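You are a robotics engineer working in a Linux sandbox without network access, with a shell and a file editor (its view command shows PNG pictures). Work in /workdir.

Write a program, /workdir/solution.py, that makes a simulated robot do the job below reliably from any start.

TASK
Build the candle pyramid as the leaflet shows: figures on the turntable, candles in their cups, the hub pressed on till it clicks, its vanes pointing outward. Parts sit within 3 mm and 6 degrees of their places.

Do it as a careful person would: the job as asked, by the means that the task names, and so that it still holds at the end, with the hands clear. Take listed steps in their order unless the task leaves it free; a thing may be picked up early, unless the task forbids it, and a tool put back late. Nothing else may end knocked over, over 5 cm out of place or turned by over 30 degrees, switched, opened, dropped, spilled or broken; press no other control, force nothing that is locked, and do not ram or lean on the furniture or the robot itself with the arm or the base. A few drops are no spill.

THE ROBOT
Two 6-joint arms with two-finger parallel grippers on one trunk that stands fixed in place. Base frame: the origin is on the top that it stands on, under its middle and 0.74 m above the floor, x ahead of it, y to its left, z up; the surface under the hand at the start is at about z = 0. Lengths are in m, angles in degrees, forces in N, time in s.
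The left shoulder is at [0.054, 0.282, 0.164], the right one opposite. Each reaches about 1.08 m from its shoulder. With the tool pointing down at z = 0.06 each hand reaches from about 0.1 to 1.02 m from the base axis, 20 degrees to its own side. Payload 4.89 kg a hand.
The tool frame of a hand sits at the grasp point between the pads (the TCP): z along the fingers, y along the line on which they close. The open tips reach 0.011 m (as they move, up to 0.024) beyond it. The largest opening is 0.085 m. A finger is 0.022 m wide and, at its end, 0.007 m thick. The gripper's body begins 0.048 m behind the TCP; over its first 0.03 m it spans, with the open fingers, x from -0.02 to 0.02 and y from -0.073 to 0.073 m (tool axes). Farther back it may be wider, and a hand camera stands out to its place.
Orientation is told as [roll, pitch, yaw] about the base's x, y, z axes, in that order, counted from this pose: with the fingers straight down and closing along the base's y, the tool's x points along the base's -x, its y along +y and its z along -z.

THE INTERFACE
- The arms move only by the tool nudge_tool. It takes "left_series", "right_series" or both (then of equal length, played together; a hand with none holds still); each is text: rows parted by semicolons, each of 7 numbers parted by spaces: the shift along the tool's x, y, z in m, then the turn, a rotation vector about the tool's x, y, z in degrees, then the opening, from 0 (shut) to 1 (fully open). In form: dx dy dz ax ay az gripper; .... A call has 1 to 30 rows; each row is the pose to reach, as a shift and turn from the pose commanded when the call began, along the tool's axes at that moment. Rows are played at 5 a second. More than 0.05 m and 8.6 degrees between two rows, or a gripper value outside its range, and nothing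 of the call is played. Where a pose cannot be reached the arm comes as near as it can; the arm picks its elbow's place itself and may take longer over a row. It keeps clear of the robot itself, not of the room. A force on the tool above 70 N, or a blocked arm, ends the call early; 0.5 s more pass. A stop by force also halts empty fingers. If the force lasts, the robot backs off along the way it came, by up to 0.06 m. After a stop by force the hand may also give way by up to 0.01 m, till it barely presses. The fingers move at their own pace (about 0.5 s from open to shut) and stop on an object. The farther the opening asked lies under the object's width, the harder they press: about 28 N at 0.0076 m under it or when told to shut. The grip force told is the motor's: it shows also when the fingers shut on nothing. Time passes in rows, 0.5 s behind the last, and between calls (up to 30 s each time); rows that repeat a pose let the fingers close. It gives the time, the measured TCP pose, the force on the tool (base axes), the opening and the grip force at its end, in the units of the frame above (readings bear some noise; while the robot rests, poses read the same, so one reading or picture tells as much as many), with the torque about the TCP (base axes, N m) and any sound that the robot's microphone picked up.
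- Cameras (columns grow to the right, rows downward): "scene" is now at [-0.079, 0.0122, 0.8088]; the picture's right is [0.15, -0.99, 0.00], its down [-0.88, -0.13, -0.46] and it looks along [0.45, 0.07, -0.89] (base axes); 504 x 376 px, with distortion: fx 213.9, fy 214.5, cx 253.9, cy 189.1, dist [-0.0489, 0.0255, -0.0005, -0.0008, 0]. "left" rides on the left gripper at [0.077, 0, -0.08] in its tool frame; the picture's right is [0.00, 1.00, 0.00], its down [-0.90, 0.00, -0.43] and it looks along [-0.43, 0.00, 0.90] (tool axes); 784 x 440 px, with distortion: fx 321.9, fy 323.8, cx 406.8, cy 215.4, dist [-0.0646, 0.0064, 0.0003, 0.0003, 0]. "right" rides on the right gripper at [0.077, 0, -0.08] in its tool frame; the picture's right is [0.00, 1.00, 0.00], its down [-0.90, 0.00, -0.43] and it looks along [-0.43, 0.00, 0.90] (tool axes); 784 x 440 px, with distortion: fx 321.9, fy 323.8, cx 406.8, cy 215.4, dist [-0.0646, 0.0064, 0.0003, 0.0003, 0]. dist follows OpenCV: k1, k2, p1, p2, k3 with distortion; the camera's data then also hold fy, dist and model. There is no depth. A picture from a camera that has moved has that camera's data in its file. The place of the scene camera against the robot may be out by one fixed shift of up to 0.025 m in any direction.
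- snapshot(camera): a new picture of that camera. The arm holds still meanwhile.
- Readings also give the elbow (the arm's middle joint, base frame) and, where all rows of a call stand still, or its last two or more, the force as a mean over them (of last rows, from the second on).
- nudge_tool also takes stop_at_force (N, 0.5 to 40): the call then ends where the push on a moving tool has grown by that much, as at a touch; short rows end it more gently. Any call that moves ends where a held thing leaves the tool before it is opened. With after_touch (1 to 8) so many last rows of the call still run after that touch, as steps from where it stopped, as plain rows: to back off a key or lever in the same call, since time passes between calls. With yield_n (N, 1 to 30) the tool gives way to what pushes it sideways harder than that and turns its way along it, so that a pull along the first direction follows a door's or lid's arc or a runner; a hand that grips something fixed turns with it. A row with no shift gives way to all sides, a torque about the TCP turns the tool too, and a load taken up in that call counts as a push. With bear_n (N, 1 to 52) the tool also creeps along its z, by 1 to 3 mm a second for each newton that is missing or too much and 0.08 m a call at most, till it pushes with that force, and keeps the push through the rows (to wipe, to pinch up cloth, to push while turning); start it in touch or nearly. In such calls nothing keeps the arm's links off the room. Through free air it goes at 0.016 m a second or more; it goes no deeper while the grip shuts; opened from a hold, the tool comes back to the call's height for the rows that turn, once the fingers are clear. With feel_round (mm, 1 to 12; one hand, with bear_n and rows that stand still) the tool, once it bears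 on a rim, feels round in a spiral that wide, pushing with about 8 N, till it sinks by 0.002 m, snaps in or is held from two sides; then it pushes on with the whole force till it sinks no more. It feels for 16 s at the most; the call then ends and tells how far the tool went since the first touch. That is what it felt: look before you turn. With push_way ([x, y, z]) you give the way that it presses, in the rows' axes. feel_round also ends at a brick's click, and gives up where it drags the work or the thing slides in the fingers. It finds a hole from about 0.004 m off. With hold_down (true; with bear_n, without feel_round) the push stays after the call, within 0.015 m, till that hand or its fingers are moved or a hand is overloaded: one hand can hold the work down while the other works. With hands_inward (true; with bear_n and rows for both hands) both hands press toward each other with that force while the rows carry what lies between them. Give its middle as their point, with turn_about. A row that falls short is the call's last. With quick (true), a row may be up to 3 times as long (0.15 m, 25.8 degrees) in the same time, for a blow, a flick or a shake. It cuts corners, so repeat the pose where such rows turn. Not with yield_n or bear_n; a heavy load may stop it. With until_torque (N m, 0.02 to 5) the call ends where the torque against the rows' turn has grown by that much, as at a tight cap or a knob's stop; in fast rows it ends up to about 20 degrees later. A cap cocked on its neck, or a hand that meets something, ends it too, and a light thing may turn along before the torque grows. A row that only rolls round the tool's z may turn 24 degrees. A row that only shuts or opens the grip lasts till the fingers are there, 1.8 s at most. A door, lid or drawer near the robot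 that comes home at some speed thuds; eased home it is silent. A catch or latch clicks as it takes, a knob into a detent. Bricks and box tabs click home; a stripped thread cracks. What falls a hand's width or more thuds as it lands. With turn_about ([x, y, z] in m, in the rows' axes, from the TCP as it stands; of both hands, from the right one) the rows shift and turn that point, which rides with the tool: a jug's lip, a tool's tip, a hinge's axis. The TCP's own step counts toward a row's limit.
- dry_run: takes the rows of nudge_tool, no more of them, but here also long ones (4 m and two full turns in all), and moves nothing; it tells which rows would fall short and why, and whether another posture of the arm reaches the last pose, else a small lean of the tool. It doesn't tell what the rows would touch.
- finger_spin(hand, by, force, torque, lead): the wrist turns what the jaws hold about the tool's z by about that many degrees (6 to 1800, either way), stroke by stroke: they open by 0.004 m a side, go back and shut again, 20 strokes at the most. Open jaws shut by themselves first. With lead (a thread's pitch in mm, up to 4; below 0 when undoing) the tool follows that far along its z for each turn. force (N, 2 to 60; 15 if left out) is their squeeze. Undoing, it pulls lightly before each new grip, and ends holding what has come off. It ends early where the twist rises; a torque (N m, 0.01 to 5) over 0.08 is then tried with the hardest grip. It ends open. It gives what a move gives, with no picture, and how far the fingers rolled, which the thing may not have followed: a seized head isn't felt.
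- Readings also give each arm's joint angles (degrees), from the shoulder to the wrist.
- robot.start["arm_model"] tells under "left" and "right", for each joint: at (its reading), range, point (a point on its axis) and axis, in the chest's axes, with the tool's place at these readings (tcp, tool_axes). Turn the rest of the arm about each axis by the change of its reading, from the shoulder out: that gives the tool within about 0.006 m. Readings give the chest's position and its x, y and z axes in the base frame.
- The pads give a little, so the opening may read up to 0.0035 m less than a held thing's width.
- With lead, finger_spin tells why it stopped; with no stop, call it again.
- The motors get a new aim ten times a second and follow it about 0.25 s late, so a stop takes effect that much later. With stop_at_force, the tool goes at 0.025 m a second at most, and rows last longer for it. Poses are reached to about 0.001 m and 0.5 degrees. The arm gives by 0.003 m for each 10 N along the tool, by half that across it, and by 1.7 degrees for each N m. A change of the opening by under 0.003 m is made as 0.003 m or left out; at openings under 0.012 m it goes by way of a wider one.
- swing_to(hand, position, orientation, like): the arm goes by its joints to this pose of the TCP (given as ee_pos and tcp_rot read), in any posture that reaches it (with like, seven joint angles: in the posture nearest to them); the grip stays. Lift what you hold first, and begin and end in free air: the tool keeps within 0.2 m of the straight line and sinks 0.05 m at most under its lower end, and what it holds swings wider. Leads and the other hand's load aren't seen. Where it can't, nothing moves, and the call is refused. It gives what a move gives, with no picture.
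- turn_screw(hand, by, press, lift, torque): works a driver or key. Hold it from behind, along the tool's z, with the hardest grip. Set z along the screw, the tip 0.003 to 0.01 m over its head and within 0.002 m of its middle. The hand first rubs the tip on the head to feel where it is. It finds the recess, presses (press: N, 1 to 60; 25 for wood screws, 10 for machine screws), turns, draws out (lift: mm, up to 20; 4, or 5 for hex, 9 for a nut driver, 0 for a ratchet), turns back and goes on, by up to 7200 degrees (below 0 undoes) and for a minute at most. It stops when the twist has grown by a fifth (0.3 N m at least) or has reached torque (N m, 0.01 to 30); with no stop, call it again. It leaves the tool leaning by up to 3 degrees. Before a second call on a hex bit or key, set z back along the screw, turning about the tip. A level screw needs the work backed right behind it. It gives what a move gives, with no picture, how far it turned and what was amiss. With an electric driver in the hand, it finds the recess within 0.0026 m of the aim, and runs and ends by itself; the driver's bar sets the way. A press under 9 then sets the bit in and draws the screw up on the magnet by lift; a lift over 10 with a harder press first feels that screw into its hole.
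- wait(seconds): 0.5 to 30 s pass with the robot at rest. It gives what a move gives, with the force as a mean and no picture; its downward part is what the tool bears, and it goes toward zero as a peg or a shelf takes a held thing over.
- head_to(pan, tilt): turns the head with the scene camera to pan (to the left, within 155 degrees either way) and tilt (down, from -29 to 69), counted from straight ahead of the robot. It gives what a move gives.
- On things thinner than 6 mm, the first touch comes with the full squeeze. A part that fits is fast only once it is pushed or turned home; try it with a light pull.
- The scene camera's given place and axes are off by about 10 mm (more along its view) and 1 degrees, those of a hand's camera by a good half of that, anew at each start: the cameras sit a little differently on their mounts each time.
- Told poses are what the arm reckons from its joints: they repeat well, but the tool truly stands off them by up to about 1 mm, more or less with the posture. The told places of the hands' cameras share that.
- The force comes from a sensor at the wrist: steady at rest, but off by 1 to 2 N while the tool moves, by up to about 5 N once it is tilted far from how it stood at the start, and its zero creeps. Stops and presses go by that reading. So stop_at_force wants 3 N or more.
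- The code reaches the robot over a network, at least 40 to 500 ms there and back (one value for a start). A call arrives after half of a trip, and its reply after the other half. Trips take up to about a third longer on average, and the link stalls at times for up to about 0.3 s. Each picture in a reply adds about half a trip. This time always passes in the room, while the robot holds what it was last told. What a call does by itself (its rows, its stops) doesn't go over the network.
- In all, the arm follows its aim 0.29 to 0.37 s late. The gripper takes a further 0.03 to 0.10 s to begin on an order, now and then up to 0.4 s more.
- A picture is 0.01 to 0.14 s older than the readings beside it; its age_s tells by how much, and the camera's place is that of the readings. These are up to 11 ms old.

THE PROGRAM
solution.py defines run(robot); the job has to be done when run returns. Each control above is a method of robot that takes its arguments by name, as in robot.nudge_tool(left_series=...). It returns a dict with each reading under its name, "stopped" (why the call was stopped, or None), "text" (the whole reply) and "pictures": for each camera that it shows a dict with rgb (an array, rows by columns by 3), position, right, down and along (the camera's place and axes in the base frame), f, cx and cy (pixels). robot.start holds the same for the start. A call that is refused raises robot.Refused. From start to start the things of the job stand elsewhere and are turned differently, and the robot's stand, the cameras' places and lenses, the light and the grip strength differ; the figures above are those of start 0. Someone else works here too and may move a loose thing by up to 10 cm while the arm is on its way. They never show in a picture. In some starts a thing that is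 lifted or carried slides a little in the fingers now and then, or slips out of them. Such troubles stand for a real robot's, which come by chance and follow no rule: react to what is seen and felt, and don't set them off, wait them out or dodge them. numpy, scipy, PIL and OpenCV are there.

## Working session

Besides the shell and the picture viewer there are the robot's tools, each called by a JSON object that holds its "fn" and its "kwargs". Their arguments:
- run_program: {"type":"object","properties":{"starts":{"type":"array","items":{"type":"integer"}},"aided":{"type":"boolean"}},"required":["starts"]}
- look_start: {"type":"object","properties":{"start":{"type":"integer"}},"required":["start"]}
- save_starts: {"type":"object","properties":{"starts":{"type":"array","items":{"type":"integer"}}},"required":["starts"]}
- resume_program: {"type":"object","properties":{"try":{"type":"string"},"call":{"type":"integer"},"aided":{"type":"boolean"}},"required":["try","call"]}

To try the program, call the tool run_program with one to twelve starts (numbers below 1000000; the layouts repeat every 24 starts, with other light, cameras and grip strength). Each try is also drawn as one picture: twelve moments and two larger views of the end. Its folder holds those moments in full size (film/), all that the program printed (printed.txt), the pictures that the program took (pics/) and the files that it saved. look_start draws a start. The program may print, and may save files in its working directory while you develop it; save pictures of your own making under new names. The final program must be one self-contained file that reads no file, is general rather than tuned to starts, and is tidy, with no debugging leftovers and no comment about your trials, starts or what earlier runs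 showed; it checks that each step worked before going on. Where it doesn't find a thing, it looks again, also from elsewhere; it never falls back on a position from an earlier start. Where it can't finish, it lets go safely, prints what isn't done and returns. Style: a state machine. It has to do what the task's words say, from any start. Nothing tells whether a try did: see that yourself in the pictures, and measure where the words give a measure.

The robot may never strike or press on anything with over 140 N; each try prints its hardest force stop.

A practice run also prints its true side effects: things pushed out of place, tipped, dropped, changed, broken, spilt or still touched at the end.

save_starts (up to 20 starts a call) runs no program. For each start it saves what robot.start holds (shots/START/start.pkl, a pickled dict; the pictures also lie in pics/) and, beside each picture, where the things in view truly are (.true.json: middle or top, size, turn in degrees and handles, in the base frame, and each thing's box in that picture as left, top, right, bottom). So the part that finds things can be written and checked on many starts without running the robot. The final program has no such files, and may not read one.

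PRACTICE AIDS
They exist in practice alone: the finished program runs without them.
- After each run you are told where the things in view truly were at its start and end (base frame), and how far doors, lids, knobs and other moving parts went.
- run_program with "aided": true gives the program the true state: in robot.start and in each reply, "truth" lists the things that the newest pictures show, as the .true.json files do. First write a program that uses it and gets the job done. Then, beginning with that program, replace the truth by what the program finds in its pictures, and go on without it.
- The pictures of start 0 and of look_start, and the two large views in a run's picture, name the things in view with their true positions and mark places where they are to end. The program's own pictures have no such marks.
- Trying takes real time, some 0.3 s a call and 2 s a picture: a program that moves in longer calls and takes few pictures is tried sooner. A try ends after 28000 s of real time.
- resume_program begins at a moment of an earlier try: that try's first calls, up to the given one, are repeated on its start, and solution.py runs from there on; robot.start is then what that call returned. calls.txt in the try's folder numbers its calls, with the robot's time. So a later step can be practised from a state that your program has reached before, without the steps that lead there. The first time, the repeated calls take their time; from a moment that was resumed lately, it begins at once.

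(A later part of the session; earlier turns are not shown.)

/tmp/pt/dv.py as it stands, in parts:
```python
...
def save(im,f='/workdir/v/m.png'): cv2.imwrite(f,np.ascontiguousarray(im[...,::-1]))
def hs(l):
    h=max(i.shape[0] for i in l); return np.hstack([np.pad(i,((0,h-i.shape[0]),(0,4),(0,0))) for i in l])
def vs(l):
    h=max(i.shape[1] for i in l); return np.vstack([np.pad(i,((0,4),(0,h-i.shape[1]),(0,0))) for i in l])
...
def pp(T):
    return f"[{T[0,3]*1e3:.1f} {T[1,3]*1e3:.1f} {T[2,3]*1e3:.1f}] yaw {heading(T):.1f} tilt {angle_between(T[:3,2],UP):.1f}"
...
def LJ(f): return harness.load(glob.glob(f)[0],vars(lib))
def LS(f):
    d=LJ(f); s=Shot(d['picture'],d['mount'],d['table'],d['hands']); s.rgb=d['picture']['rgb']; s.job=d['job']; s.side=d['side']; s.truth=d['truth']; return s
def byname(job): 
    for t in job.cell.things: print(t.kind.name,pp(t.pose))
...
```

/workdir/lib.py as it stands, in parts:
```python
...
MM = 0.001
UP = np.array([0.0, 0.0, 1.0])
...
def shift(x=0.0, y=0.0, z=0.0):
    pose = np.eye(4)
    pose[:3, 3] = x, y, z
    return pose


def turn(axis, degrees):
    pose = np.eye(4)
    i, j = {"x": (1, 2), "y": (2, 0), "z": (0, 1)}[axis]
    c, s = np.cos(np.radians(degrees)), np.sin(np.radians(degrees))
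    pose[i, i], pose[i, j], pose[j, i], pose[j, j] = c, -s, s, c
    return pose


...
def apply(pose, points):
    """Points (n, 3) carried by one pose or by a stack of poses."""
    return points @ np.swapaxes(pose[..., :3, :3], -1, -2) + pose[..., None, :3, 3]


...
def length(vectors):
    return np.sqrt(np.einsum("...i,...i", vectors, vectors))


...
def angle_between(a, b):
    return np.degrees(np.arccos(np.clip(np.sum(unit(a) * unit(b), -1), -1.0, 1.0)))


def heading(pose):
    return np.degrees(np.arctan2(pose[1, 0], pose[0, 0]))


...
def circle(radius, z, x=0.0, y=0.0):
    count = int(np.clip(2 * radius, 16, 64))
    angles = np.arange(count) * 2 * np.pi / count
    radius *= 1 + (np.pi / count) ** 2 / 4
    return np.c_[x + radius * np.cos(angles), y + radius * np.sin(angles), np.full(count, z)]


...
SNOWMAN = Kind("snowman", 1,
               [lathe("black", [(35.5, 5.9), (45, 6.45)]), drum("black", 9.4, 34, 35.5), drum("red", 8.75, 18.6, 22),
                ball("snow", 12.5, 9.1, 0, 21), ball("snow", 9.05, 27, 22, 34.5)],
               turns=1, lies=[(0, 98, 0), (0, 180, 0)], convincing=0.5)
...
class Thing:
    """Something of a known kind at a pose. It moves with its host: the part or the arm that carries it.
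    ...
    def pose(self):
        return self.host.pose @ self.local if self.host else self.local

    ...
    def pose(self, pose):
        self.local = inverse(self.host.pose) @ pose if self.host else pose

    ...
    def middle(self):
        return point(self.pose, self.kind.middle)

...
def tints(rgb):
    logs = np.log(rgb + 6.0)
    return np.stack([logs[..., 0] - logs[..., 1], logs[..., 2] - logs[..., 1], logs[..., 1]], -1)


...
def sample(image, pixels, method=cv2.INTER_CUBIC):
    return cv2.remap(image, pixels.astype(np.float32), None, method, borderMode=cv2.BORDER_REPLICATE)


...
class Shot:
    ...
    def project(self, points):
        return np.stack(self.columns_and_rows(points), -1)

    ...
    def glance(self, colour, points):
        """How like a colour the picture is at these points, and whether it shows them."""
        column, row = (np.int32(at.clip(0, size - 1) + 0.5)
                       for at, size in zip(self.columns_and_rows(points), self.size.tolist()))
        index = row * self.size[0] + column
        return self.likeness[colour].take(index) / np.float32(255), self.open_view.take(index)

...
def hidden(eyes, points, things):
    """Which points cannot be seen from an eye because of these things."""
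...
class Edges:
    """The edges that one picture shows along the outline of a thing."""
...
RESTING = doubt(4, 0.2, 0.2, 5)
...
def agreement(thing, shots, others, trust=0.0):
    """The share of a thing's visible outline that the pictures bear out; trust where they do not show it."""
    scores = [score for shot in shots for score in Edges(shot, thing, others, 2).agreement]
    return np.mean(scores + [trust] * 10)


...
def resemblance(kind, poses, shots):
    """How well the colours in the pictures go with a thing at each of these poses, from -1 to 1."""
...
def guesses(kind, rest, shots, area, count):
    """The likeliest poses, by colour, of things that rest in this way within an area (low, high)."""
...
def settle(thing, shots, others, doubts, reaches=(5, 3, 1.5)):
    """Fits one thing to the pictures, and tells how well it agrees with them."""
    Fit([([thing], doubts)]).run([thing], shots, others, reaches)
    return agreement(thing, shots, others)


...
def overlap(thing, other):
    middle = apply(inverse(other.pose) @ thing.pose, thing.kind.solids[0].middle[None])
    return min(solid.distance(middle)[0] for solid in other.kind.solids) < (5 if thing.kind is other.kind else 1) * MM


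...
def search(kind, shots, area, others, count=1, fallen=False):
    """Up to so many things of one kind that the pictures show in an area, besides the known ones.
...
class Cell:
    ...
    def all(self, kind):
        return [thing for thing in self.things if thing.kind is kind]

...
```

{"fn": "run_program", "kwargs": {"starts": [113,114,115,116,117,118,119,120], "aided": true}}

```text
start 113: the program ran to its end; ended at 363 s after 162 calls; force stops 0; side effects: none; picture: runs/032_start113/film.png
truly, at the start (base frame, m): pyramid base middle [0.379, -0.029, 0.017], turned -89.0 degrees; turntable middle [0.103, 0.188, 0.093], turned -130.0 degrees; turned fir middle [0.323, 0.283, 0.028], turned 163.0 degrees; snowman middle [0.345, 0.34, 0.023], turned 35.0 degrees; turned post middle [0.434, 0.338, 0.093], turned -85.0 degrees; turned post middle [0.439, 0.292, 0.093], turned -85.0 degrees; small candle middle [0.443, 0.247, 0.044], turned -85.0 degrees; small candle middle [0.447, 0.201, 0.044], turned -85.0 degrees; small candle middle [0.451, 0.155, 0.044], turned -85.0 degrees; small candle middle [0.455, 0.109, 0.044], turned -85.0 degrees; crossbar middle [0.435, -0.494, 0.006], turned 88.0 degrees; fan vane middle [0.135, -0.146, 0.018], turned 29.0 degrees; fan vane middle [0.166, -0.2, 0.018], turned 29.0 degrees; fan vane middle [0.196, -0.254, 0.018], turned 29.0 degrees; fan vane middle [0.449, -0.208, 0.018], turned 32.0 degrees; fan vane middle [0.483, -0.261, 0.018], turned 32.0 degrees
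truly, at the end (base frame, m): pyramid base middle [0.379, -0.028, 0.017], turned -89.0 degrees; turntable middle [0.38, -0.028, 0.116], turned -87.0 degrees; turned fir middle [0.412, -0.027, 0.071], turned -47.0 degrees; snowman middle [0.347, -0.03, 0.066], turned -86.0 degrees; turned post middle [0.434, 0.338, 0.093], turned -85.0 degrees; turned post middle [0.439, 0.292, 0.093], turned -85.0 degrees; small candle middle [0.443, 0.247, 0.044], turned -85.0 degrees; small candle middle [0.447, 0.201, 0.044], turned -85.0 degrees; small candle middle [0.451, 0.155, 0.044], turned -85.0 degrees; small candle middle [0.455, 0.109, 0.044], turned -85.0 degrees; crossbar middle [0.435, -0.494, 0.006], turned 88.0 degrees; fan vane middle [0.135, -0.146, 0.018], turned 29.0 degrees; fan vane middle [0.166, -0.2, 0.018], turned 29.0 degrees; fan vane middle [0.196, -0.254, 0.018], turned 29.0 degrees; fan vane middle [0.449, -0.208, 0.018], turned 32.0 degrees; fan vane middle [0.483, -0.261, 0.018], turned 32.0 degrees
done 3 calls 162 real 417 cpu 70

start 114: the program ran to its end; ended at 343 s after 175 calls; force stops 0; side effects: none; picture: runs/032_start114/film.png
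truly, at the start (base frame, m): pyramid base middle [0.253, -0.05, 0.017], turned 93.0 degrees; turntable middle [0.264, 0.235, 0.1], turned -21.0 degrees; turned fir middle [0.159, 0.269, 0.028], turned -158.0 degrees; snowman middle [0.195, 0.375, 0.023], turned -57.0 degrees; turned post middle [0.464, 0.338, 0.093], turned -102.0 degrees; turned post middle [0.455, 0.293, 0.093], turned -102.0 degrees; small candle middle [0.446, 0.248, 0.044], turned -102.0 degrees; small candle middle [0.436, 0.203, 0.044], turned -102.0 degrees; small candle middle [0.427, 0.158, 0.044], turned -102.0 degrees; small candle middle [0.418, 0.113, 0.044], turned -102.0 degrees; crossbar middle [0.347, -0.479, 0.006], turned -115.0 degrees; fan vane middle [0.286, -0.201, 0.018], turned 0.0 degrees; fan vane middle [0.286, -0.263, 0.018], turned 0.0 degrees; fan vane middle [0.287, -0.325, 0.018], turned 1.0 degrees; fan vane middle [0.542, -0.186, 0.018], turned 0.0 degrees; fan vane middle [0.543, -0.248, 0.018], turned 0.0 degrees
truly, at the end (base frame, m): pyramid base middle [0.253, -0.05, 0.017], turned 93.0 degrees; turntable middle [0.253, -0.05, 0.116], turned -88.0 degrees; turned fir middle [0.221, -0.051, 0.071], turned 74.0 degrees; snowman middle [0.286, -0.048, 0.066], turned -64.0 degrees; turned post middle [0.464, 0.338, 0.093], turned -102.0 degrees; turned post middle [0.455, 0.293, 0.093], turned -102.0 degrees; small candle middle [0.446, 0.248, 0.044], turned -102.0 degrees; small candle middle [0.436, 0.203, 0.044], turned -102.0 degrees; small candle middle [0.427, 0.158, 0.044], turned -102.0 degrees; small candle middle [0.418, 0.113, 0.044], turned -102.0 degrees; crossbar middle [0.347, -0.479, 0.006], turned -115.0 degrees; fan vane middle [0.286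, -0.201, 0.018], turned 0.0 degrees; fan vane middle [0.286, -0.263, 0.018], turned 0.0 degrees; fan vane middle [0.287, -0.325, 0.018], turned 1.0 degrees; fan vane middle [0.542, -0.186, 0.018], turned 0.0 degrees; fan vane middle [0.543, -0.248, 0.018], turned 0.0 degrees
CARRY: there is no way to the seat
done 3 calls 175 real 444 cpu 62

start 115: the program ran to its end; ended at 336 s after 163 calls; force stops 0; side effects: none; picture: runs/032_start115/film.png
truly, at the start (base frame, m): pyramid base middle [0.226, -0.012, 0.017], turned 2.0 degrees; turntable middle [0.197, 0.288, 0.1], turned 167.0 degrees; turned fir middle [0.176, 0.4, 0.028], turned 179.0 degrees; snowman middle [0.415, 0.419, 0.023], turned 55.0 degrees; turned post middle [0.439, 0.319, 0.093], turned -102.0 degrees; turned post middle [0.429, 0.274, 0.093], turned -102.0 degrees; small candle middle [0.42, 0.229, 0.044], turned -102.0 degrees; small candle middle [0.411, 0.184, 0.044], turned -102.0 degrees; small candle middle [0.401, 0.139, 0.044], turned -102.0 degrees; small candle middle [0.392, 0.094, 0.044], turned -102.0 degrees; crossbar middle [0.487, -0.372, 0.006], turned 174.0 degrees; fan vane middle [0.301, -0.202, 0.018], turned -4.0 degrees; fan vane middle [0.297, -0.264, 0.018], turned -4.0 degrees; fan vane middle [0.293, -0.326, 0.018], turned -4.0 degrees; fan vane middle [0.481, -0.143, 0.018], turned -9.0 degrees; fan vane middle [0.472, -0.205, 0.018], turned -9.0 degrees
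truly, at the end (base frame, m): pyramid base middle [0.226, -0.013, 0.017], turned 2.0 degrees; turntable middle [0.226, -0.013, 0.116], turned 2.0 degrees; turned fir middle [0.227, -0.046, 0.071], turned 150.0 degrees; snowman middle [0.225, 0.02, 0.066], turned -178.0 degrees; turned post middle [0.439, 0.319, 0.093], turned -102.0 degrees; turned post middle [0.429, 0.274, 0.093], turned -102.0 degrees; small candle middle [0.42, 0.229, 0.044], turned -102.0 degrees; small candle middle [0.411, 0.184, 0.044], turned -102.0 degrees; small candle middle [0.401, 0.139, 0.044], turned -102.0 degrees; small candle middle [0.392, 0.094, 0.044], turned -102.0 degrees; crossbar middle [0.487, -0.372, 0.006], turned 174.0 degrees; fan vane middle [0.301, -0.202, 0.018], turned -4.0 degrees; fan vane middle [0.297, -0.264, 0.018], turned -4.0 degrees; fan vane middle [0.293, -0.326, 0.018], turned -4.0 degrees; fan vane middle [0.481, -0.143, 0.018], turned -9.0 degrees; fan vane middle [0.472, -0.205, 0.018], turned -9.0 degrees
done 3 calls 163 real 433 cpu 66

start 116: the program ran to its end; ended at 408 s after 169 calls; force stops 0; side effects: none; picture: runs/032_start116/film.png
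truly, at the start (base frame, m): pyramid base middle [0.204, -0.082, 0.017], turned -91.0 degrees; turntable middle [0.085, 0.175, 0.1], turned -18.0 degrees; snowman middle [0.179, 0.108, 0.023], turned 88.0 degrees; turned post middle [0.463, 0.267, 0.093], turned -101.0 degrees; turned post middle [0.454, 0.222, 0.093], turned -101.0 degrees; small candle middle [0.446, 0.177, 0.044], turned -101.0 degrees; small candle middle [0.437, 0.132, 0.044], turned -101.0 degrees; small candle middle [0.428, 0.086, 0.044], turned -101.0 degrees; small candle middle [0.42, 0.041, 0.044], turned -101.0 degrees; crossbar middle [0.315, -0.546, 0.006], turned -3.0 degrees; fan vane middle [0.252, -0.235, 0.018], turned -12.0 degrees; fan vane middle [0.239, -0.296, 0.018], turned -12.0 degrees; fan vane middle [0.227, -0.357, 0.018], turned -12.0 degrees; fan vane middle [0.438, -0.235, 0.018], turned 12.0 degrees; fan vane middle [0.451, -0.296, 0.018], turned 12.0 degrees; fan vane middle [0.464, -0.357, 0.018], turned 12.0 degrees
truly, at the end (base frame, m): pyramid base middle [0.204, -0.082, 0.017], turned -91.0 degrees; turntable middle [0.204, -0.082, 0.116], turned -92.0 degrees; turned fir middle [0.171, -0.082, 0.071], turned -64.0 degrees; snowman middle [0.237, -0.083, 0.066], turned 89.0 degrees; turned post middle [0.463, 0.267, 0.093], turned -101.0 degrees; turned post middle [0.454, 0.222, 0.093], turned -101.0 degrees; small candle middle [0.446, 0.177, 0.044], turned -101.0 degrees; small candle middle [0.42, 0.041, 0.044], turned -101.0 degrees; crossbar middle [0.315, -0.546, 0.006], turned -3.0 degrees; fan vane middle [0.252, -0.235, 0.018], turned -12.0 degrees; fan vane middle [0.239, -0.296, 0.018], turned -12.0 degrees; fan vane middle [0.227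, -0.357, 0.018], turned -12.0 degrees; fan vane middle [0.438, -0.235, 0.018], turned 12.0 degrees; fan vane middle [0.451, -0.296, 0.018], turned 12.0 degrees; fan vane middle [0.464, -0.357, 0.018], turned 12.0 degrees; fan hub middle [0.189, -0.447, 0.012], turned -84.0 degrees
done 3 calls 169 real 477 cpu 70

start 117: the program ran to its end; ended at 375 s after 162 calls; force stops 0; side effects: none; picture: runs/032_start117/film.png
truly, at the start (base frame, m): pyramid base middle [0.266, -0.006, 0.017], turned -104.0 degrees; turntable middle [0.045, 0.162, 0.1], turned -162.0 degrees; turned fir middle [0.244, 0.315, 0.028], turned -180.0 degrees; snowman middle [0.115, 0.047, 0.023], turned -3.0 degrees; turned post middle [0.362, 0.402, 0.093], turned -81.0 degrees; turned post middle [0.369, 0.356, 0.093], turned -81.0 degrees; small candle middle [0.376, 0.311, 0.044], turned -81.0 degrees; small candle middle [0.383, 0.265, 0.044], turned -81.0 degrees; small candle middle [0.39, 0.22, 0.044], turned -81.0 degrees; small candle middle [0.397, 0.174, 0.044], turned -81.0 degrees; crossbar middle [0.481, -0.426, 0.006], turned 19.0 degrees; fan vane middle [0.204, -0.174, 0.018], turned -1.0 degrees; fan vane middle [0.203, -0.236, 0.018], turned -1.0 degrees; fan vane middle [0.202, -0.298, 0.018], turned -1.0 degrees; fan vane middle [0.456, -0.175, 0.018], turned -10.0 degrees; fan vane middle [0.446, -0.236, 0.018], turned -10.0 degrees
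truly, at the end (base frame, m): pyramid base middle [0.267, -0.007, 0.017], turned -104.0 degrees; turntable middle [0.265, -0.006, 0.116], turned -103.0 degrees; turned fir middle [0.234, 0.001, 0.07], turned 89.0 degrees; snowman middle [0.299, -0.014, 0.066], turned 76.0 degrees; turned post middle [0.362, 0.402, 0.093], turned -81.0 degrees; turned post middle [0.369, 0.356, 0.093], turned -81.0 degrees; small candle middle [0.376, 0.311, 0.044], turned -81.0 degrees; small candle middle [0.383, 0.265, 0.044], turned -81.0 degrees; small candle middle [0.39, 0.22, 0.044], turned -81.0 degrees; small candle middle [0.397, 0.174, 0.044], turned -81.0 degrees; crossbar middle [0.481, -0.426, 0.006], turned 19.0 degrees; fan vane middle [0.204, -0.174, 0.018], turned -1.0 degrees; fan vane middle [0.203, -0.236, 0.018], turned -1.0 degrees; fan vane middle [0.202, -0.298, 0.018], turned -1.0 degrees; fan vane middle [0.456, -0.175, 0.018], turned -10.0 degrees; fan vane middle [0.446, -0.236, 0.018], turned -10.0 degrees
done 3 calls 162 real 463 cpu 72

start 118: the program ran to its end; ended at 367 s after 167 calls; force stops 0; side effects: none; picture: runs/032_start118/film.png
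truly, at the start (base frame, m): pyramid base middle [0.379, 0.008, 0.017], turned 179.0 degrees; turntable middle [0.141, 0.054, 0.108], turned -70.0 degrees; turned fir middle [0.258, 0.288, 0.028], turned -68.0 degrees; snowman middle [0.25, 0.378, 0.023], turned -140.0 degrees; turned post middle [0.359, 0.372, 0.093], turned -80.0 degrees; turned post middle [0.366, 0.327, 0.093], turned -80.0 degrees; small candle middle [0.374, 0.282, 0.044], turned -80.0 degrees; small candle middle [0.382, 0.236, 0.044], turned -80.0 degrees; small candle middle [0.389, 0.191, 0.044], turned -80.0 degrees; small candle middle [0.397, 0.146, 0.044], turned -80.0 degrees; crossbar middle [0.538, -0.417, 0.006], turned 101.0 degrees; fan vane middle [0.228, -0.132, 0.018], turned 5.0 degrees; fan vane middle [0.233, -0.194, 0.018], turned 5.0 degrees; fan vane middle [0.239, -0.256, 0.018], turned 5.0 degrees; fan vane middle [0.442, -0.205, 0.018], turned -18.0 degrees; fan vane middle [0.422, -0.264, 0.018], turned -18.0 degrees
truly, at the end (base frame, m): pyramid base middle [0.379, 0.008, 0.017], turned 179.0 degrees; turntable middle [0.379, 0.008, 0.116], turned -180.0 degrees; turned fir middle [0.379, 0.041, 0.071], turned 100.0 degrees; snowman middle [0.38, -0.025, 0.066], turned -176.0 degrees; turned post middle [0.359, 0.372, 0.093], turned -80.0 degrees; turned post middle [0.366, 0.327, 0.093], turned -80.0 degrees; small candle middle [0.374, 0.282, 0.044], turned -80.0 degrees; small candle middle [0.382, 0.236, 0.044], turned -80.0 degrees; small candle middle [0.389, 0.191, 0.044], turned -80.0 degrees; small candle middle [0.397, 0.146, 0.044], turned -80.0 degrees; crossbar middle [0.538, -0.417, 0.006], turned 101.0 degrees; fan vane middle [0.228,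 -0.132, 0.018], turned 5.0 degrees; fan vane middle [0.233, -0.194, 0.018], turned 5.0 degrees; fan vane middle [0.239, -0.256, 0.018], turned 5.0 degrees; fan vane middle [0.442, -0.205, 0.018], turned -18.0 degrees; fan vane middle [0.422, -0.264, 0.018], turned -18.0 degrees
done 3 calls 167 real 423 cpu 56

start 119: the program ran to its end; ended at 711 s after 207 calls; force stops 0; side effects: none; picture: runs/032_start119/film.png
truly, at the start (base frame, m): pyramid base middle [0.275, 0.085, 0.017], turned -88.0 degrees; turntable middle [0.033, 0.151, 0.1], turned 162.0 degrees; turned fir middle [0.199, 0.358, 0.028], turned 157.0 degrees; snowman middle [0.253, 0.454, 0.023], turned 52.0 degrees; turned post middle [0.334, 0.455, 0.093], turned -83.0 degrees; turned post middle [0.34, 0.41, 0.093], turned -83.0 degrees; small candle middle [0.346, 0.364, 0.044], turned -83.0 degrees; small candle middle [0.351, 0.318, 0.044], turned -83.0 degrees; small candle middle [0.357, 0.273, 0.044], turned -83.0 degrees; small candle middle [0.363, 0.227, 0.044], turned -83.0 degrees; crossbar middle [0.356, -0.339, 0.006], turned -158.0 degrees; fan vane middle [0.244, -0.057, 0.018], turned 1.0 degrees; fan vane middle [0.245, -0.119, 0.018], turned 1.0 degrees; fan vane middle [0.246, -0.181, 0.018], turned 1.0 degrees; fan vane middle [0.396, -0.109, 0.018], turned 36.0 degrees; fan vane middle [0.433, -0.159, 0.018], turned 36.0 degrees
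truly, at the end (base frame, m): pyramid base middle [0.275, 0.085, 0.017], turned -88.0 degrees; turntable middle [0.275, 0.085, 0.116], turned -88.0 degrees; snowman middle [0.198, 0.446, 0.023], turned 52.0 degrees; turned post middle [0.334, 0.455, 0.093], turned -83.0 degrees; turned post middle [0.34, 0.41, 0.093], turned -83.0 degrees; small candle middle [0.346, 0.364, 0.044], turned -83.0 degrees; small candle middle [0.351, 0.318, 0.044], turned -83.0 degrees; small candle middle [0.357, 0.273, 0.044], turned -83.0 degrees; small candle middle [0.363, 0.227, 0.044], turned -83.0 degrees; crossbar middle [0.356, -0.339, 0.006], turned -158.0 degrees; fan vane middle [0.244, -0.057, 0.018], turned 1.0 degrees; fan vane middle [0.245, -0.119, 0.018], turned 1.0 degrees; fan vane middle [0.246, -0.181, 0.018], turned 1.0 degrees; fan vane middle [0.396, -0.109, 0.018], turned 36.0 degrees; fan vane middle [0.433, -0.159, 0.018], turned 36.0 degrees; fan vane middle [0.47, -0.209, 0.018], turned 36.0 degrees
GRIP: the snowman is not where it was
Not in place: snowman, fir, post, post, crossbar, candle, candle, candle, candle, hub, vane, vane, vane, vane, vane, vane.
done 1 calls 207 real 884 cpu 319

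start 120: the program ran to its end; ended at 326 s after 157 calls; force stops 0; side effects: none; picture: runs/032_start120/film.png
truly, at the start (base frame, m): pyramid base middle [0.281, 0.045, 0.017], turned 9.0 degrees; turntable middle [0.26, 0.225, 0.108], turned -90.0 degrees; snowman middle [0.237, 0.323, 0.023], turned -175.0 degrees; turned post middle [0.391, 0.431, 0.093], turned -74.0 degrees; turned post middle [0.403, 0.387, 0.093], turned -74.0 degrees; small candle middle [0.415, 0.343, 0.044], turned -74.0 degrees; small candle middle [0.428, 0.298, 0.044], turned -74.0 degrees; small candle middle [0.44, 0.254, 0.044], turned -74.0 degrees; small candle middle [0.452, 0.21, 0.044], turned -74.0 degrees; crossbar middle [0.353, -0.367, 0.006], turned -53.0 degrees; fan vane middle [0.256, -0.165, 0.018], turned -28.0 degrees; fan vane middle [0.228, -0.22, 0.018], turned -28.0 degrees; fan vane middle [0.199, -0.275, 0.018], turned -28.0 degrees; fan vane middle [0.542, -0.095, 0.018], turned -22.0 degrees; fan vane middle [0.519, -0.153, 0.018], turned -22.0 degrees; fan vane middle [0.496, -0.21, 0.018], turned -21.0 degrees
truly, at the end (base frame, m): pyramid base middle [0.281, 0.045, 0.017], turned 9.0 degrees; turntable middle [0.281, 0.046, 0.116], turned -170.0 degrees; turned fir middle [0.275, 0.078, 0.071], turned -53.0 degrees; snowman middle [0.287, 0.013, 0.066], turned 10.0 degrees; turned post middle [0.391, 0.431, 0.093], turned -74.0 degrees; turned post middle [0.403, 0.387, 0.093], turned -74.0 degrees; small candle middle [0.415, 0.343, 0.044], turned -74.0 degrees; small candle middle [0.428, 0.298, 0.044], turned -74.0 degrees; small candle middle [0.44, 0.254, 0.044], turned -74.0 degrees; small candle middle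 [0.452, 0.21, 0.044], turned -74.0 degrees; crossbar middle [0.353, -0.367, 0.006], turned -53.0 degrees; fan vane middle [0.256, -0.165, 0.018], turned -28.0 degrees; fan vane middle [0.228, -0.22, 0.018], turned -28.0 degrees; fan vane middle [0.199, -0.275, 0.018], turned -28.0 degrees; fan vane middle [0.542, -0.095, 0.018], turned -22.0 degrees; fan vane middle [0.519, -0.153, 0.018], turned -22.0 degrees
done 3 calls 157 real 413 cpu 56
```

```bash
cd /workdir; cat lg.sh; for s in 114 118 119; do echo == $s; grep -n -v "^    #" runs/032_start$s/log.txt | sed -n '/STUDY.*snowman/,$p' | cut -c1-150 | head -50; done
```

```text
#!/bin/bash
# lg.sh run from to  : compact log between call numbers
awk -v a=$2 -v b=$3 'match($0,/#[0-9]+/){n=substr($0,RSTART+1,RLENGTH-1)+0} n>=a&&n<=b' runs/$1*/log.txt | grep -v "${4:-look [lr]\|agree base}" | sed "s/{'stop_at_force': \([0-9]*\)}/f\1/; s/stopped in row \([0-9]*\) ([a-z]* hand): the force on the tool changed[^{]*/FSTOP \1 /; s/([0-9.]*s)//; s/^ *//" | cut -c1-200
== 114
83:STUDY #79 snowman real 218 cpu 37
89:      agree snowman 0.69 [195.0 374.0 0.2] yaw -6.5 tilt 0.3
93:      agree snowman 0.79 [194.9 374.1 0.3] yaw -6.3 tilt 0.3
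96:      agree snowman 0.83 [194.9 374.2 0.3] yaw -6.1 tilt 0.4
99:      agree snowman 0.84 [194.9 374.2 0.3] yaw -6.0 tilt 0.5
100:APPROACH #97 snowman real 247 cpu 40
104:GRIP #102 snowman real 258 cpu 41
106:      agree snowman 0.66 [195.0 374.0 0.3] yaw 10.7 tilt 0.3
109:      agree snowman 0.68 [195.1 374.0 0.3] yaw 10.7 tilt 0.1
113:CARRY #108 snowman real 274 cpu 41
117:PRINT CARRY: there is no way to the seat
118:RECOVER #111 snowman real 278 cpu 42
120:INSPECT #112 snowman real 280 cpu 42
126:CARRY #120 snowman real 301 cpu 44
131:LINE_UP #127 snowman real 327 cpu 45
134:      agree snowman 0.78 [284.7 -47.7 79.8] yaw 2.7 tilt 0.5
135:      agree snowman 0.78 [284.7 -47.7 79.8] yaw 2.7 tilt 0.5
136:      off seat [-1.14  1.11 36.57] [-0.5  0.   0.4] change [-0.6 -0.2  0.8] [-0.4  0.  -0. ]
140:      agree snowman 0.74 [285.0 -48.6 57.4] yaw 2.2 tilt 0.2
141:      agree snowman 0.74 [285.0 -48.6 57.4] yaw 2.2 tilt 0.2
142:      off seat [-0.8   0.19 14.08] [-0.1  0.1 -0.1] change [ 0.1  0.1 -0.4] [-0.1  0.2  0. ]
143:ENTER #132 snowman real 337 cpu 47
145:INSERT #133 snowman real 341 cpu 47
149:      agree snowman 0.68 [286.7 -48.9 41.9] yaw 2.4 tilt 1.1
150:      off seat [ 0.2   1.08 -1.38] [0.  0.9 1.1] change [0.  0.1 0.2] [-0.3 -1.  -0. ]
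151:RELEASE #136 snowman real 348 cpu 48
154:CHECK #138 snowman real 355 cpu 48
157:      agree snowman 0.79 [286.6 -49.2 42.2] yaw 2.3 tilt 1.8
158:      off seat [-0.27  0.65 -0.95] [-0.2  1.6  1.2] change [-0.1 -0.3  0.4] [-0.3  0.7 -0.1]
159:CHOOSE #140 snowman real 358 cpu 49
160:STUDY #140 fir real 358 cpu 49
161:APPROACH #140 fir real 358 cpu 49
167:GRIP #148 fir real 387 cpu 57
169:      agree fir 0.85 [158.3 268.4 -0.2] yaw -7.0 tilt 0.1
172:      agree fir 0.64 [158.8 267.8 0.0] yaw -6.0 tilt 0.1
176:CARRY #154 fir real 396 cpu 57
180:LINE_UP #159 fir real 412 cpu 58
183:      agree fir 0.50 [222.6 -50.5 78.9] yaw -132.7 tilt 0.8
184:      agree fir 0.50 [222.6 -50.5 78.9] yaw -132.7 tilt 0.8
185:      off seat [ 1.94  0.72 35.94] [ 0.7 -0.6 -0. ] change [-1.1  0.1  0.6] [-0.8 -0.6 -0.7]
189:      agree fir 0.47 [221.6 -50.7 55.9] yaw -132.5 tilt 0.5
190:      agree fir 0.47 [221.6 -50.7 55.9] yaw -132.5 tilt 0.5
191:      off seat [ 0.96  0.39 13.02] [-0.1  0.3 -0. ] change [0.2 0.2 0. ] [-0.1 -0.  -0.1]
195:      agree fir 0.51 [220.8 -50.9 55.9] yaw -132.1 tilt 0.1
196:      agree fir 0.51 [220.8 -50.9 55.9] yaw -132.1 tilt 0.1
197:      off seat [ 0.22  0.16 12.96] [ 0.  -0.1  0. ] change [-0.3  0.   0.1] [-0.2  0.1 -0.4]
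198:ENTER #167 fir real 427 cpu 61
200:INSERT #168 fir real 431 cpu 61
204:      agree fir 0.45 [220.1 -50.8 43.0] yaw -131.6 tilt 0.5
205:      off seat [ 0.23  0.26 -0.34] [-0.2  0.5 -0. ] change [ 0.3 -0.  -0. ] [-0.2 -0.1 -0.5]
== 118
104:STUDY #88 snowman real 227 cpu 38
110:      agree snowman 0.77 [251.7 377.8 0.3] yaw -23.8 tilt 1.2
114:      agree snowman 0.82 [251.8 378.0 -0.3] yaw -24.0 tilt 0.5
118:      agree snowman 0.85 [251.7 378.0 -0.4] yaw -23.8 tilt 0.4
121:      agree snowman 0.85 [251.6 377.9 -0.4] yaw -24.0 tilt 0.4
122:APPROACH #107 snowman real 265 cpu 41
126:GRIP #112 snowman real 280 cpu 44
128:      agree snowman 0.82 [251.3 377.5 -0.4] yaw -52.6 tilt 0.1
131:      agree snowman 0.63 [251.5 378.1 -0.2] yaw -53.5 tilt 0.4
135:CARRY #118 snowman real 292 cpu 44
139:LINE_UP #123 snowman real 315 cpu 46
142:      agree snowman 0.83 [379.3 -26.3 81.2] yaw -92.0 tilt 1.0
143:      agree snowman 0.83 [379.3 -26.3 81.2] yaw -92.0 tilt 1.0
144:      off seat [-0.15 -0.63 37.85] [-0.6  0.8 -0.9] change [ 1.3  0.4 -0.3] [0.3 0.3 1.1]
148:      agree snowman 0.81 [379.8 -25.6 57.2] yaw -91.6 tilt 0.2
149:      agree snowman 0.81 [379.8 -25.6 57.2] yaw -91.6 tilt 0.2
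150:      off seat [ 0.33  0.02 13.68] [ 0.2 -0.1 -0.6] change [-0.2  0.1 -0.2] [ 0.1 -0.1  0.2]
151:ENTER #128 snowman real 325 cpu 48
153:INSERT #129 snowman real 329 cpu 48
157:      agree snowman 0.78 [380.2 -26.2 42.4] yaw -90.9 tilt 0.3
158:      off seat [ 1.3   0.25 -0.48] [-0.1 -0.2  0.7] change [-0.1 -0.1  0.2] [ 0.1 -0.   0. ]
159:RELEASE #132 snowman real 336 cpu 48
162:CHECK #134 snowman real 341 cpu 48
165:      agree snowman 0.84 [380.5 -26.5 42.0] yaw -90.1 tilt 1.5
166:      off seat [ 1.02  0.32 -0.85] [ 1.2 -0.3  0.6] change [ 0.3 -0.3 -0.3] [ 1.3 -0.2  0.8]
167:CHOOSE #136 snowman real 344 cpu 49
168:STUDY #136 fir real 344 cpu 49
169:APPROACH #136 fir real 344 cpu 49
174:GRIP #143 fir real 361 cpu 51
176:      agree fir 0.91 [258.5 286.5 0.2] yaw -4.2 tilt 0.3
179:      agree fir 0.92 [258.6 286.5 0.2] yaw -3.9 tilt 0.1
183:CARRY #149 fir real 372 cpu 51
187:LINE_UP #154 fir real 392 cpu 53
190:      agree fir 0.68 [378.6 37.3 77.3] yaw 164.0 tilt 0.5
191:      agree fir 0.68 [378.6 37.3 77.3] yaw 164.0 tilt 0.5
192:      off seat [-1.93 -2.13 33.69] [0.1 0.2 0. ] change [-1.7 -0.4  0.6] [ 0.3 -0.1  0.1]
196:      agree fir 0.65 [380.0 39.2 56.9] yaw 164.1 tilt 0.5
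197:      agree fir 0.65 [380.0 39.2 56.9] yaw 164.1 tilt 0.5
198:      off seat [-0.65 -0.4  13.26] [0.1 0.3 0. ] change [-0.1  0.1 -0.1] [-0.  -0.1 -0.1]
199:ENTER #159 fir real 404 cpu 55
201:INSERT #160 fir real 407 cpu 55
205:      agree fir 0.59 [379.9 39.5 43.1] yaw 164.4 tilt 0.2
206:      off seat [-0.68 -0.71 -0.49] [-0.1  0.2  0. ] change [-0.2 -0.3  0.3] [-0.  -0.4 -0.3]
207:RELEASE #163 fir real 415 cpu 56
210:CHECK #165 fir real 419 cpu 56
213:      agree fir 0.92 [380.0 39.9 43.0] yaw 164.3 tilt 0.0
214:      off seat [-0.08 -0.32 -0.43] [-0. -0. -0.] change [ 0.2  0.4 -0.1] [ 0.  -0.2 -0.1]
215:CHOOSE #167 fir real 423 cpu 56
== 119
105:STUDY #92 snowman real 258 cpu 41
111:      agree snowman 0.73 [253.3 454.0 -0.2] yaw -17.8 tilt 0.4
114:      agree snowman 0.80 [253.4 453.9 -0.0] yaw -17.8 tilt 0.3
118:      agree snowman 0.80 [253.2 453.9 -0.1] yaw -18.0 tilt 0.5
119:APPROACH #107 snowman real 291 cpu 43
124:GRIP #113 snowman real 330 cpu 58
126:      agree snowman 0.72 [252.2 454.9 -0.1] yaw -42.1 tilt 0.4
129:      agree snowman 0.01 [249.4 453.7 -0.1] yaw -42.1 tilt 0.5
130:      agree snowman 0.09 [249.4 453.7 -0.1] yaw -42.1 tilt 0.5
131:PRINT GRIP: the snowman is not where it was
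132:RECOVER #116 snowman real 335 cpu 58
134:INSPECT #117 snowman real 338 cpu 58
147:CHOOSE #135 snowman real 370 cpu 61
148:SEEK #135 snowman real 370 cpu 61
197:FINISH #205 snowman real 869 cpu 319
198:PRINT Not in place: snowman, fir, post, post, crossbar, candle, candle, candle, candle, hub, vane, vane, vane, vane, vane, vane.
```

```bash
cd /workdir; export OMP_NUM_THREADS=1; cat > t.py <<'E'
from dv import *
rows=[]
for s,lo,hi in ((114,79,97),(118,88,107),(115,0,0)):
    if not lo:
        fs=sorted(glob.glob(f'runs/032_start{s}/job_*_STUDY.pkl')); lo=int(fs[1].split('_')[-2]); hi=int(sorted(glob.glob(f'runs/032_start{s}/job_*_APPROACH.pkl'))[1].split('_')[-2])
    S=[LS(f) for f in sorted(glob.glob(f'runs/032_start{s}/shot_*.pkl')) if lo<int(f[-8:-4])<=hi]
    j=LJ(f'runs/032_start{s}/job_{hi:04d}_APPROACH.pkl'); sm=j.cell.all(SNOWMAN)[0]
    tr=[t for x in S for t in x.truth or [] if 'snow' in str(t)]
    print(s,pp(sm.pose),tr[:1])
    r=[]
    for x in S:
        c=x.project(sm.middle); k=55
        print('  eye az',np.degrees(np.arctan2(*(x.pose[:3,3]-sm.middle)[[1,0]])).round(),'el',(90-angle_between(x.pose[:3,3]-sm.middle,UP)).round(),'d',length(x.pose[:3,3]-sm.middle).round(3))
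        im=x.rgb[max(0,int(c[1])-k):int(c[1])+k,max(0,int(c[0])-k):int(c[0])+k]
        r.append(cv2.resize(im,None,fx=3,fy=3,interpolation=cv2.INTER_CUBIC)[::-1,::-1])
    rows.append(hs(r))
save(vs(rows))
E
python3 t.py
```

```text
114 [194.9 374.2 0.3] yaw 10.0 tilt 0.5 [{'name': 'snowman', 'centre': [0.195, 0.375, 0.023], 'size': [0.025, 0.025, 0.045], 'yaw': -57.0, 'tilt': 0, 'foot_top_z': [0.0, 0.045]}]
  eye az 14.0 el 88.0 d 0.192
  eye az -16.0 el 46.0 d 0.192
  eye az -26.0 el 46.0 d 0.192
  eye az -21.0 el 46.0 d 0.193
118 [251.6 377.9 -0.4] yaw -52.0 tilt 0.4 [{'name': 'snowman', 'centre': [0.25, 0.378, 0.023], 'size': [0.025, 0.025, 0.045], 'yaw': -140.0, 'tilt': 0, 'foot_top_z': [0.0, 0.045]}]
  eye az -105.0 el 44.0 d 0.175
  eye az 40.0 el 59.0 d 0.211
  eye az -89.0 el 44.0 d 0.176
  eye az -84.0 el 44.0 d 0.175
115 [413.8 418.1 -0.3] yaw -35.5 tilt 0.1 [{'name': 'snowman', 'centre': [0.415, 0.419, 0.023], 'size': [0.025, 0.025, 0.045], 'yaw': 55.0, 'tilt': 0, 'foot_top_z': [0.0, 0.045]}]
  eye az 180.0 el 45.0 d 0.183
  eye az 65.0 el 75.0 d 0.184
  eye az -45.0 el 60.0 d 0.183
  eye az -40.0 el 60.0 d 0.184
```

View /workdir/v/m.png

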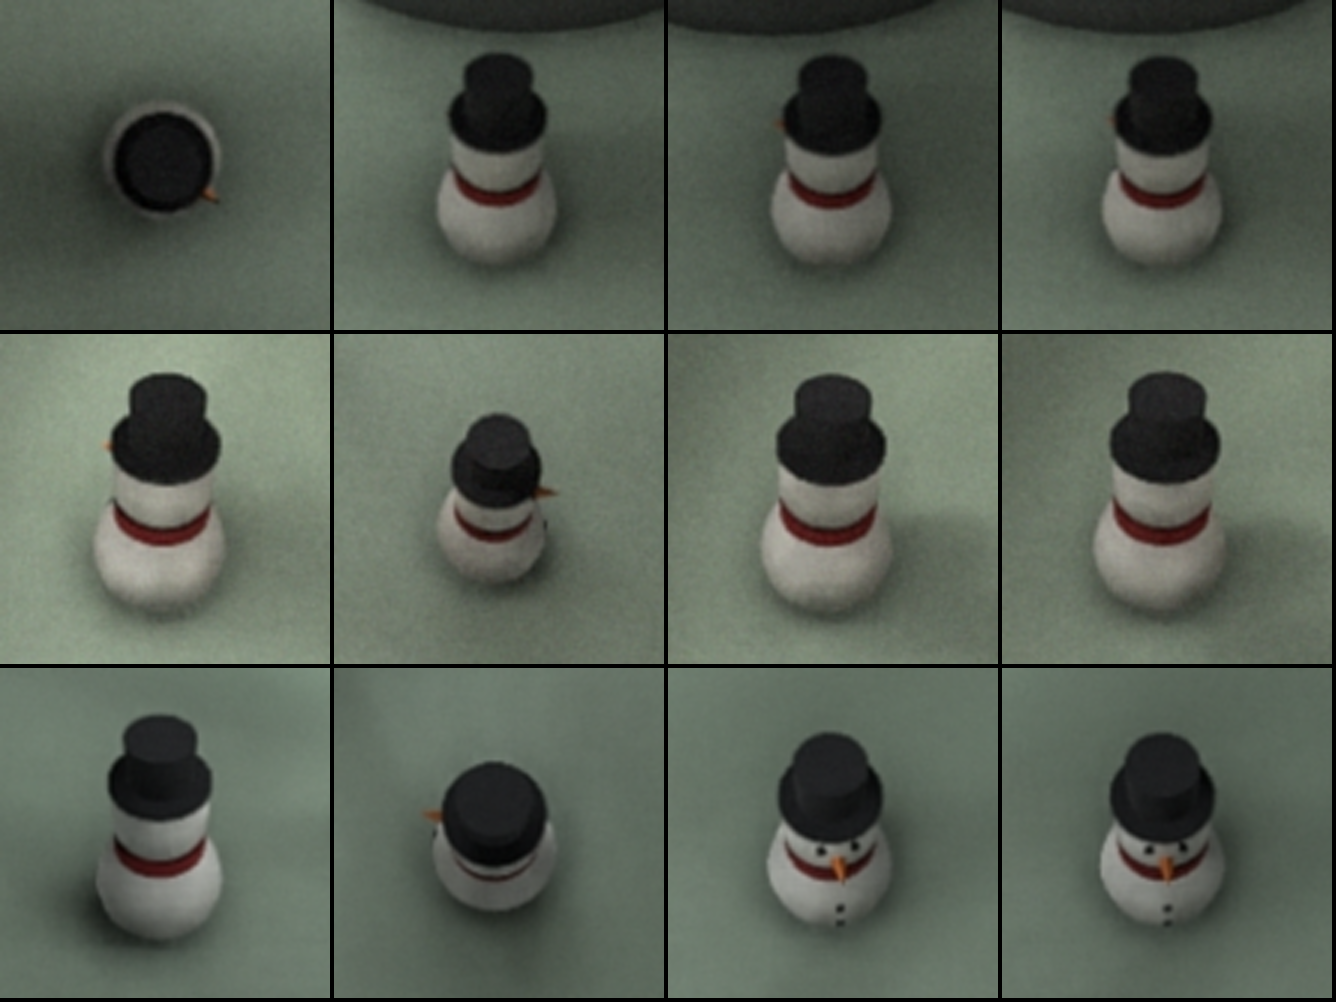

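```bash
cd /workdir; export OMP_NUM_THREADS=1; cat > t.py <<'E'
from dv import *
for s in range(113,121):
    fs=sorted(glob.glob(f'runs/032_start{s}/job_*_STUDY.pkl')); lo=int(fs[1].split('_')[-2]); hi=int(sorted(glob.glob(f'runs/032_start{s}/job_*_APPROACH.pkl'))[1].split('_')[-2])
    F=[f for f in sorted(glob.glob(f'runs/032_start{s}/shot_*.pkl')) if lo<int(f[-8:-4])<=hi]
    S=[LS(f) for f in F]
    j=LJ(f'runs/032_start{s}/job_{hi:04d}_APPROACH.pkl'); sm=j.cell.all(SNOWMAN)[0]
    tr=[t for x in S for t in x.truth or [] if 'snow' in str(t)][0]
    pose=sm.pose@turn('z',tr['yaw']-90-heading(sm.pose))
    for x,f in zip(S,F):
        P=apply(pose,np.array([(k,0,27) for k in (10,12,14,16)])*MM)
        if hidden(x.pose[:3,3],P,[sm]).any(): continue
        t=tints(cv2.GaussianBlur(x.rgb.astype(np.float32),(0,0),0.7))-LJ(f)['table']
        print(s,(90-angle_between(x.pose[:3,3]-sm.middle,UP)).round(),*sample(t,x.project(P)[None])[0].round(2))
S=[LS(f) for f in sorted(glob.glob('runs/032_start119/shot_*.pkl')) if int(f[-8:-4])>135]
r=[]
for x in S[:6]:
    im=x.rgb.copy(); c=x.project(np.array([.198,.446,.023])); cv2.circle(im,tuple(int(v) for v in c),35,(255,0,255),1); r.append(cv2.resize(im,None,fx=.65,fy=.65,interpolation=cv2.INTER_AREA)[::-1,::-1])
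save(vs([hs(r[:3]),hs(r[3:])]))
E
python3 t.py
```

```text
113 44.0 [ 0.48 -0.3  -0.96] [ 0.31 -0.15 -0.57] [ 0.06 -0.02 -0.21] [ 0.01 -0.01 -0.13]
114 88.0 [ 0.47 -0.22 -1.35] [ 0.3  -0.15 -0.88] [ 0.01 -0.01 -0.64] [ 0.01  0.01 -0.54]
115 75.0 [ 0.4  -0.13 -1.4 ] [ 0.39 -0.2  -0.69] [ 0.13 -0.04 -0.45] [ 0.01  0.   -0.36]
115 60.0 [ 0.65 -0.46 -0.75] [ 0.62 -0.32 -0.75] [ 0.17  0.03 -0.3 ] [ 0.1   0.06 -0.19]
115 60.0 [ 0.66 -0.44 -0.87] [ 0.65 -0.33 -0.91] [ 0.18  0.02 -0.32] [ 0.1   0.06 -0.27]
116 29.0 [ 0.5  -0.34 -0.76] [ 0.27 -0.13 -0.3 ] [0.05 0.02 0.27] [0.01 0.02 0.36]
117 76.0 [ 0.46 -0.21 -0.47] [ 0.3  -0.14 -0.3 ] [ 0.05  0.   -0.02] [0. 0. 0.]
117 46.0 [ 0.55 -0.3  -0.63] [ 0.43 -0.12 -0.37] [0.13 0.04 0.2 ] [0.04 0.02 0.11]
117 47.0 [ 0.49 -0.29 -0.92] [ 0.27 -0.13 -0.56] [ 0.06 -0.01 -0.08] [0.01 0.01 0.03]
118 59.0 [ 0.34 -0.18 -0.93] [ 0.16 -0.05 -0.49] [ 0.02 -0.   -0.15] [ 0.   -0.   -0.08]
119 30.0 [ 0.54 -0.28 -0.68] [ 0.32 -0.12 -0.39] [ 0.07 -0.02 -0.24] [-0.  -0.  -0.2]
120 42.0 [ 0.45 -0.29 -1.4 ] [ 0.31 -0.16 -0.74] [ 0.03 -0.02 -0.29] [-0.   -0.   -0.23]
```

View /workdir/v/m.png

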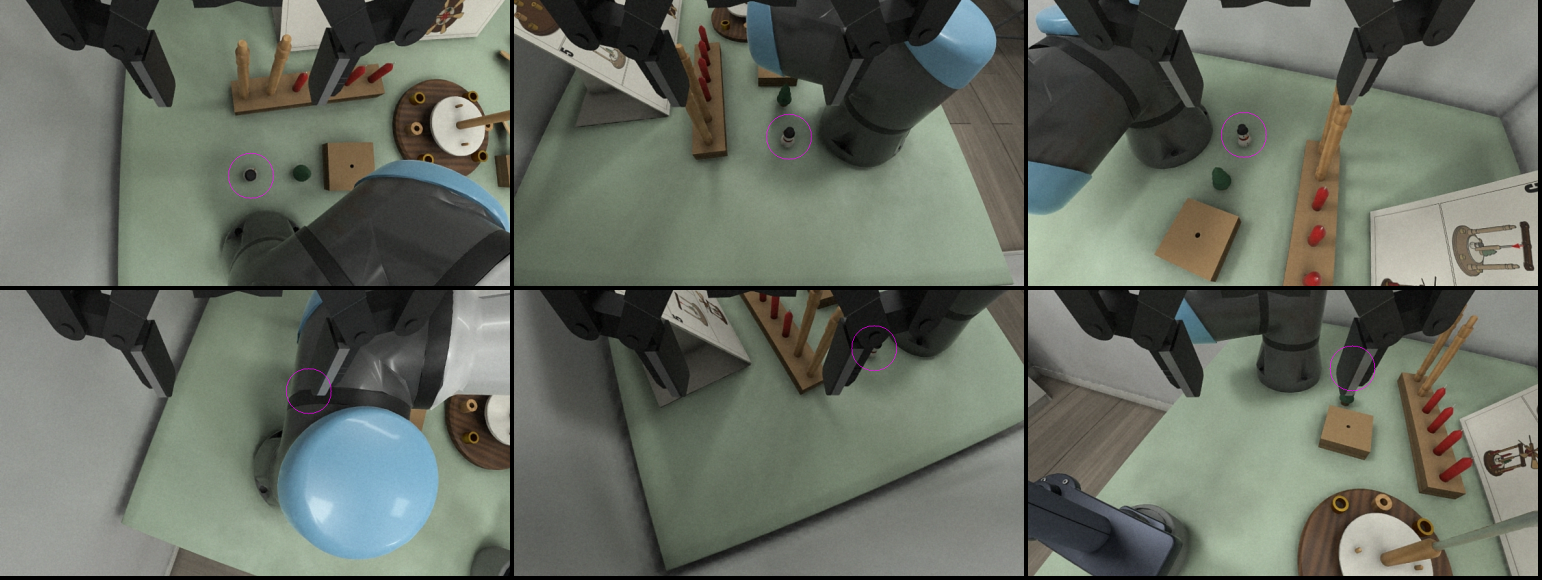

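```bash
cd /workdir; export OMP_NUM_THREADS=1; cat > t.py <<'E'
from dv import *
S=[LS(f) for f in sorted(glob.glob('runs/032_start119/shot_*.pkl')) if int(f[-8:-4])>135][:3]
c=S[0].job.cell; print(c.area); 
t=Thing(SNOWMAN,shift(.198,.446,0)); print(resemblance(SNOWMAN,t.pose[None],S),settle(t,S,c.things,RESTING),pp(t.pose),[ (o.kind.name,pp(o.pose)) for o in c.things if overlap(t,o)])
for x in S: e=Edges(x,t,c.things,2); print(len(e.points),e.agreement.mean(), x.glance('black',apply(t.pose,SNOWMAN.solids[0].middle[None])))
for g in guesses(SNOWMAN,SNOWMAN.stands[0],S,c.area,8): print(pp(g.pose),resemblance(SNOWMAN,g.pose[None],S))
t0=time.time(); print([pp(x.pose) for x in search(SNOWMAN,S,c.area,c.things)],time.time()-t0)
t0=time.time(); print([pp(x.pose) for x in search(SNOWMAN,S,c.area,c.things,fallen=True)],time.time()-t0)
byname(S[0].job)
E
python3 t.py; grep EXAM runs/032_start119/log.txt
```

```text
[[-0.13 -0.51]
 [ 0.68  0.68]]
[0.157] 0.7453819461564876 [198.4 445.9 -0.1] yaw -1.3 tilt 0.0 []
49 0.8221993652593304 (array([0.9647], dtype=float32), array([1], dtype=uint8))
53 0.8012347284323145 (array([0.9137], dtype=float32), array([1], dtype=uint8))
57 0.7581813929092377 (array([0.9804], dtype=float32), array([1], dtype=uint8))
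[-114.0 355.0 -0.0] yaw 0.0 tilt 0.0 [0.3237]
[479.0 293.0 -0.0] yaw -10.0 tilt 0.0 [0.3062]
[400.0 679.0 -0.0] yaw -10.0 tilt 0.0 [0.2866]
[588.0 55.0 -0.0] yaw -5.0 tilt 0.0 [0.2886]
[65.0 351.0 -0.0] yaw 10.0 tilt 0.0 [0.2624]
[-101.0 369.0 -0.0] yaw 10.0 tilt 0.0 [0.2557]
[673.0 198.0 -0.0] yaw -5.0 tilt 0.0 [0.2515]
[500.0 390.0 -0.0] yaw 10.0 tilt 0.0 [0.2413]
['[198.3 445.9 -0.1] yaw -17.4 tilt 0.0'] 1.206871509552002
[] 3.6310386657714844
base [275.7 84.0 0.0] yaw 92.2 tilt 0.0
turntable [275.7 83.9 16.0] yaw -87.6 tilt 0.0
leaflet [448.1 178.9 2.6] yaw 6.3 tilt 0.3
hub [94.1 -211.5 -0.2] yaw 50.0 tilt 0.3
candle [347.1 364.0 6.8] yaw -15.5 tilt 0.4
candle [352.7 318.4 6.8] yaw -14.8 tilt 0.5
candle [363.8 227.0 6.8] yaw 2.3 tilt 0.4
candle [358.4 272.5 7.0] yaw -17.4 tilt 0.4
post [341.4 409.6 7.4] yaw 2.2 tilt 0.2
post [335.6 455.6 7.4] yaw 3.2 tilt 0.1
vane [194.5 -121.6 17.1] yaw 0.5 tilt 15.7
vane [193.5 -59.0 17.0] yaw 0.1 tilt 15.5
vane [356.5 -141.3 17.6] yaw 36.0 tilt 16.5
vane [393.0 -191.5 17.3] yaw 35.6 tilt 16.3
vane [195.4 -183.5 17.2] yaw 0.4 tilt 15.5
vane [429.9 -241.6 17.8] yaw 35.9 tilt 16.9
crossbar [356.5 -341.0 0.2] yaw 21.6 tilt 0.3
fir [200.2 358.2 -0.5] yaw -11.2 tilt 0.1
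long rack [347.1 364.0 0.0] yaw 97.1 tilt 0.0
long rack [352.7 318.4 0.0] yaw 97.1 tilt 0.0
long rack [363.8 227.0 0.0] yaw 96.8 tilt 0.0
long rack [358.4 272.5 0.0] yaw -83.2 tilt 0.0
long rack [341.4 409.6 0.0] yaw -82.9 tilt 0.0
long rack [335.6 455.6 0.0] yaw -82.8 tilt 0.0
vane rack [194.5 -121.6 0.0] yaw -89.1 tilt 0.0
vane rack [193.5 -59.0 0.0] yaw -89.1 tilt 0.0
vane rack [356.5 -141.3 0.0] yaw -54.0 tilt 0.0
vane rack [393.0 -191.5 0.0] yaw 126.0 tilt 0.0
vane rack [195.4 -183.5 0.0] yaw 90.9 tilt 0.0
vane rack [429.9 -241.6 0.0] yaw 126.3 tilt 0.0
block [210.8 274.7 -0.0] yaw -0.1 tilt 0.0
```

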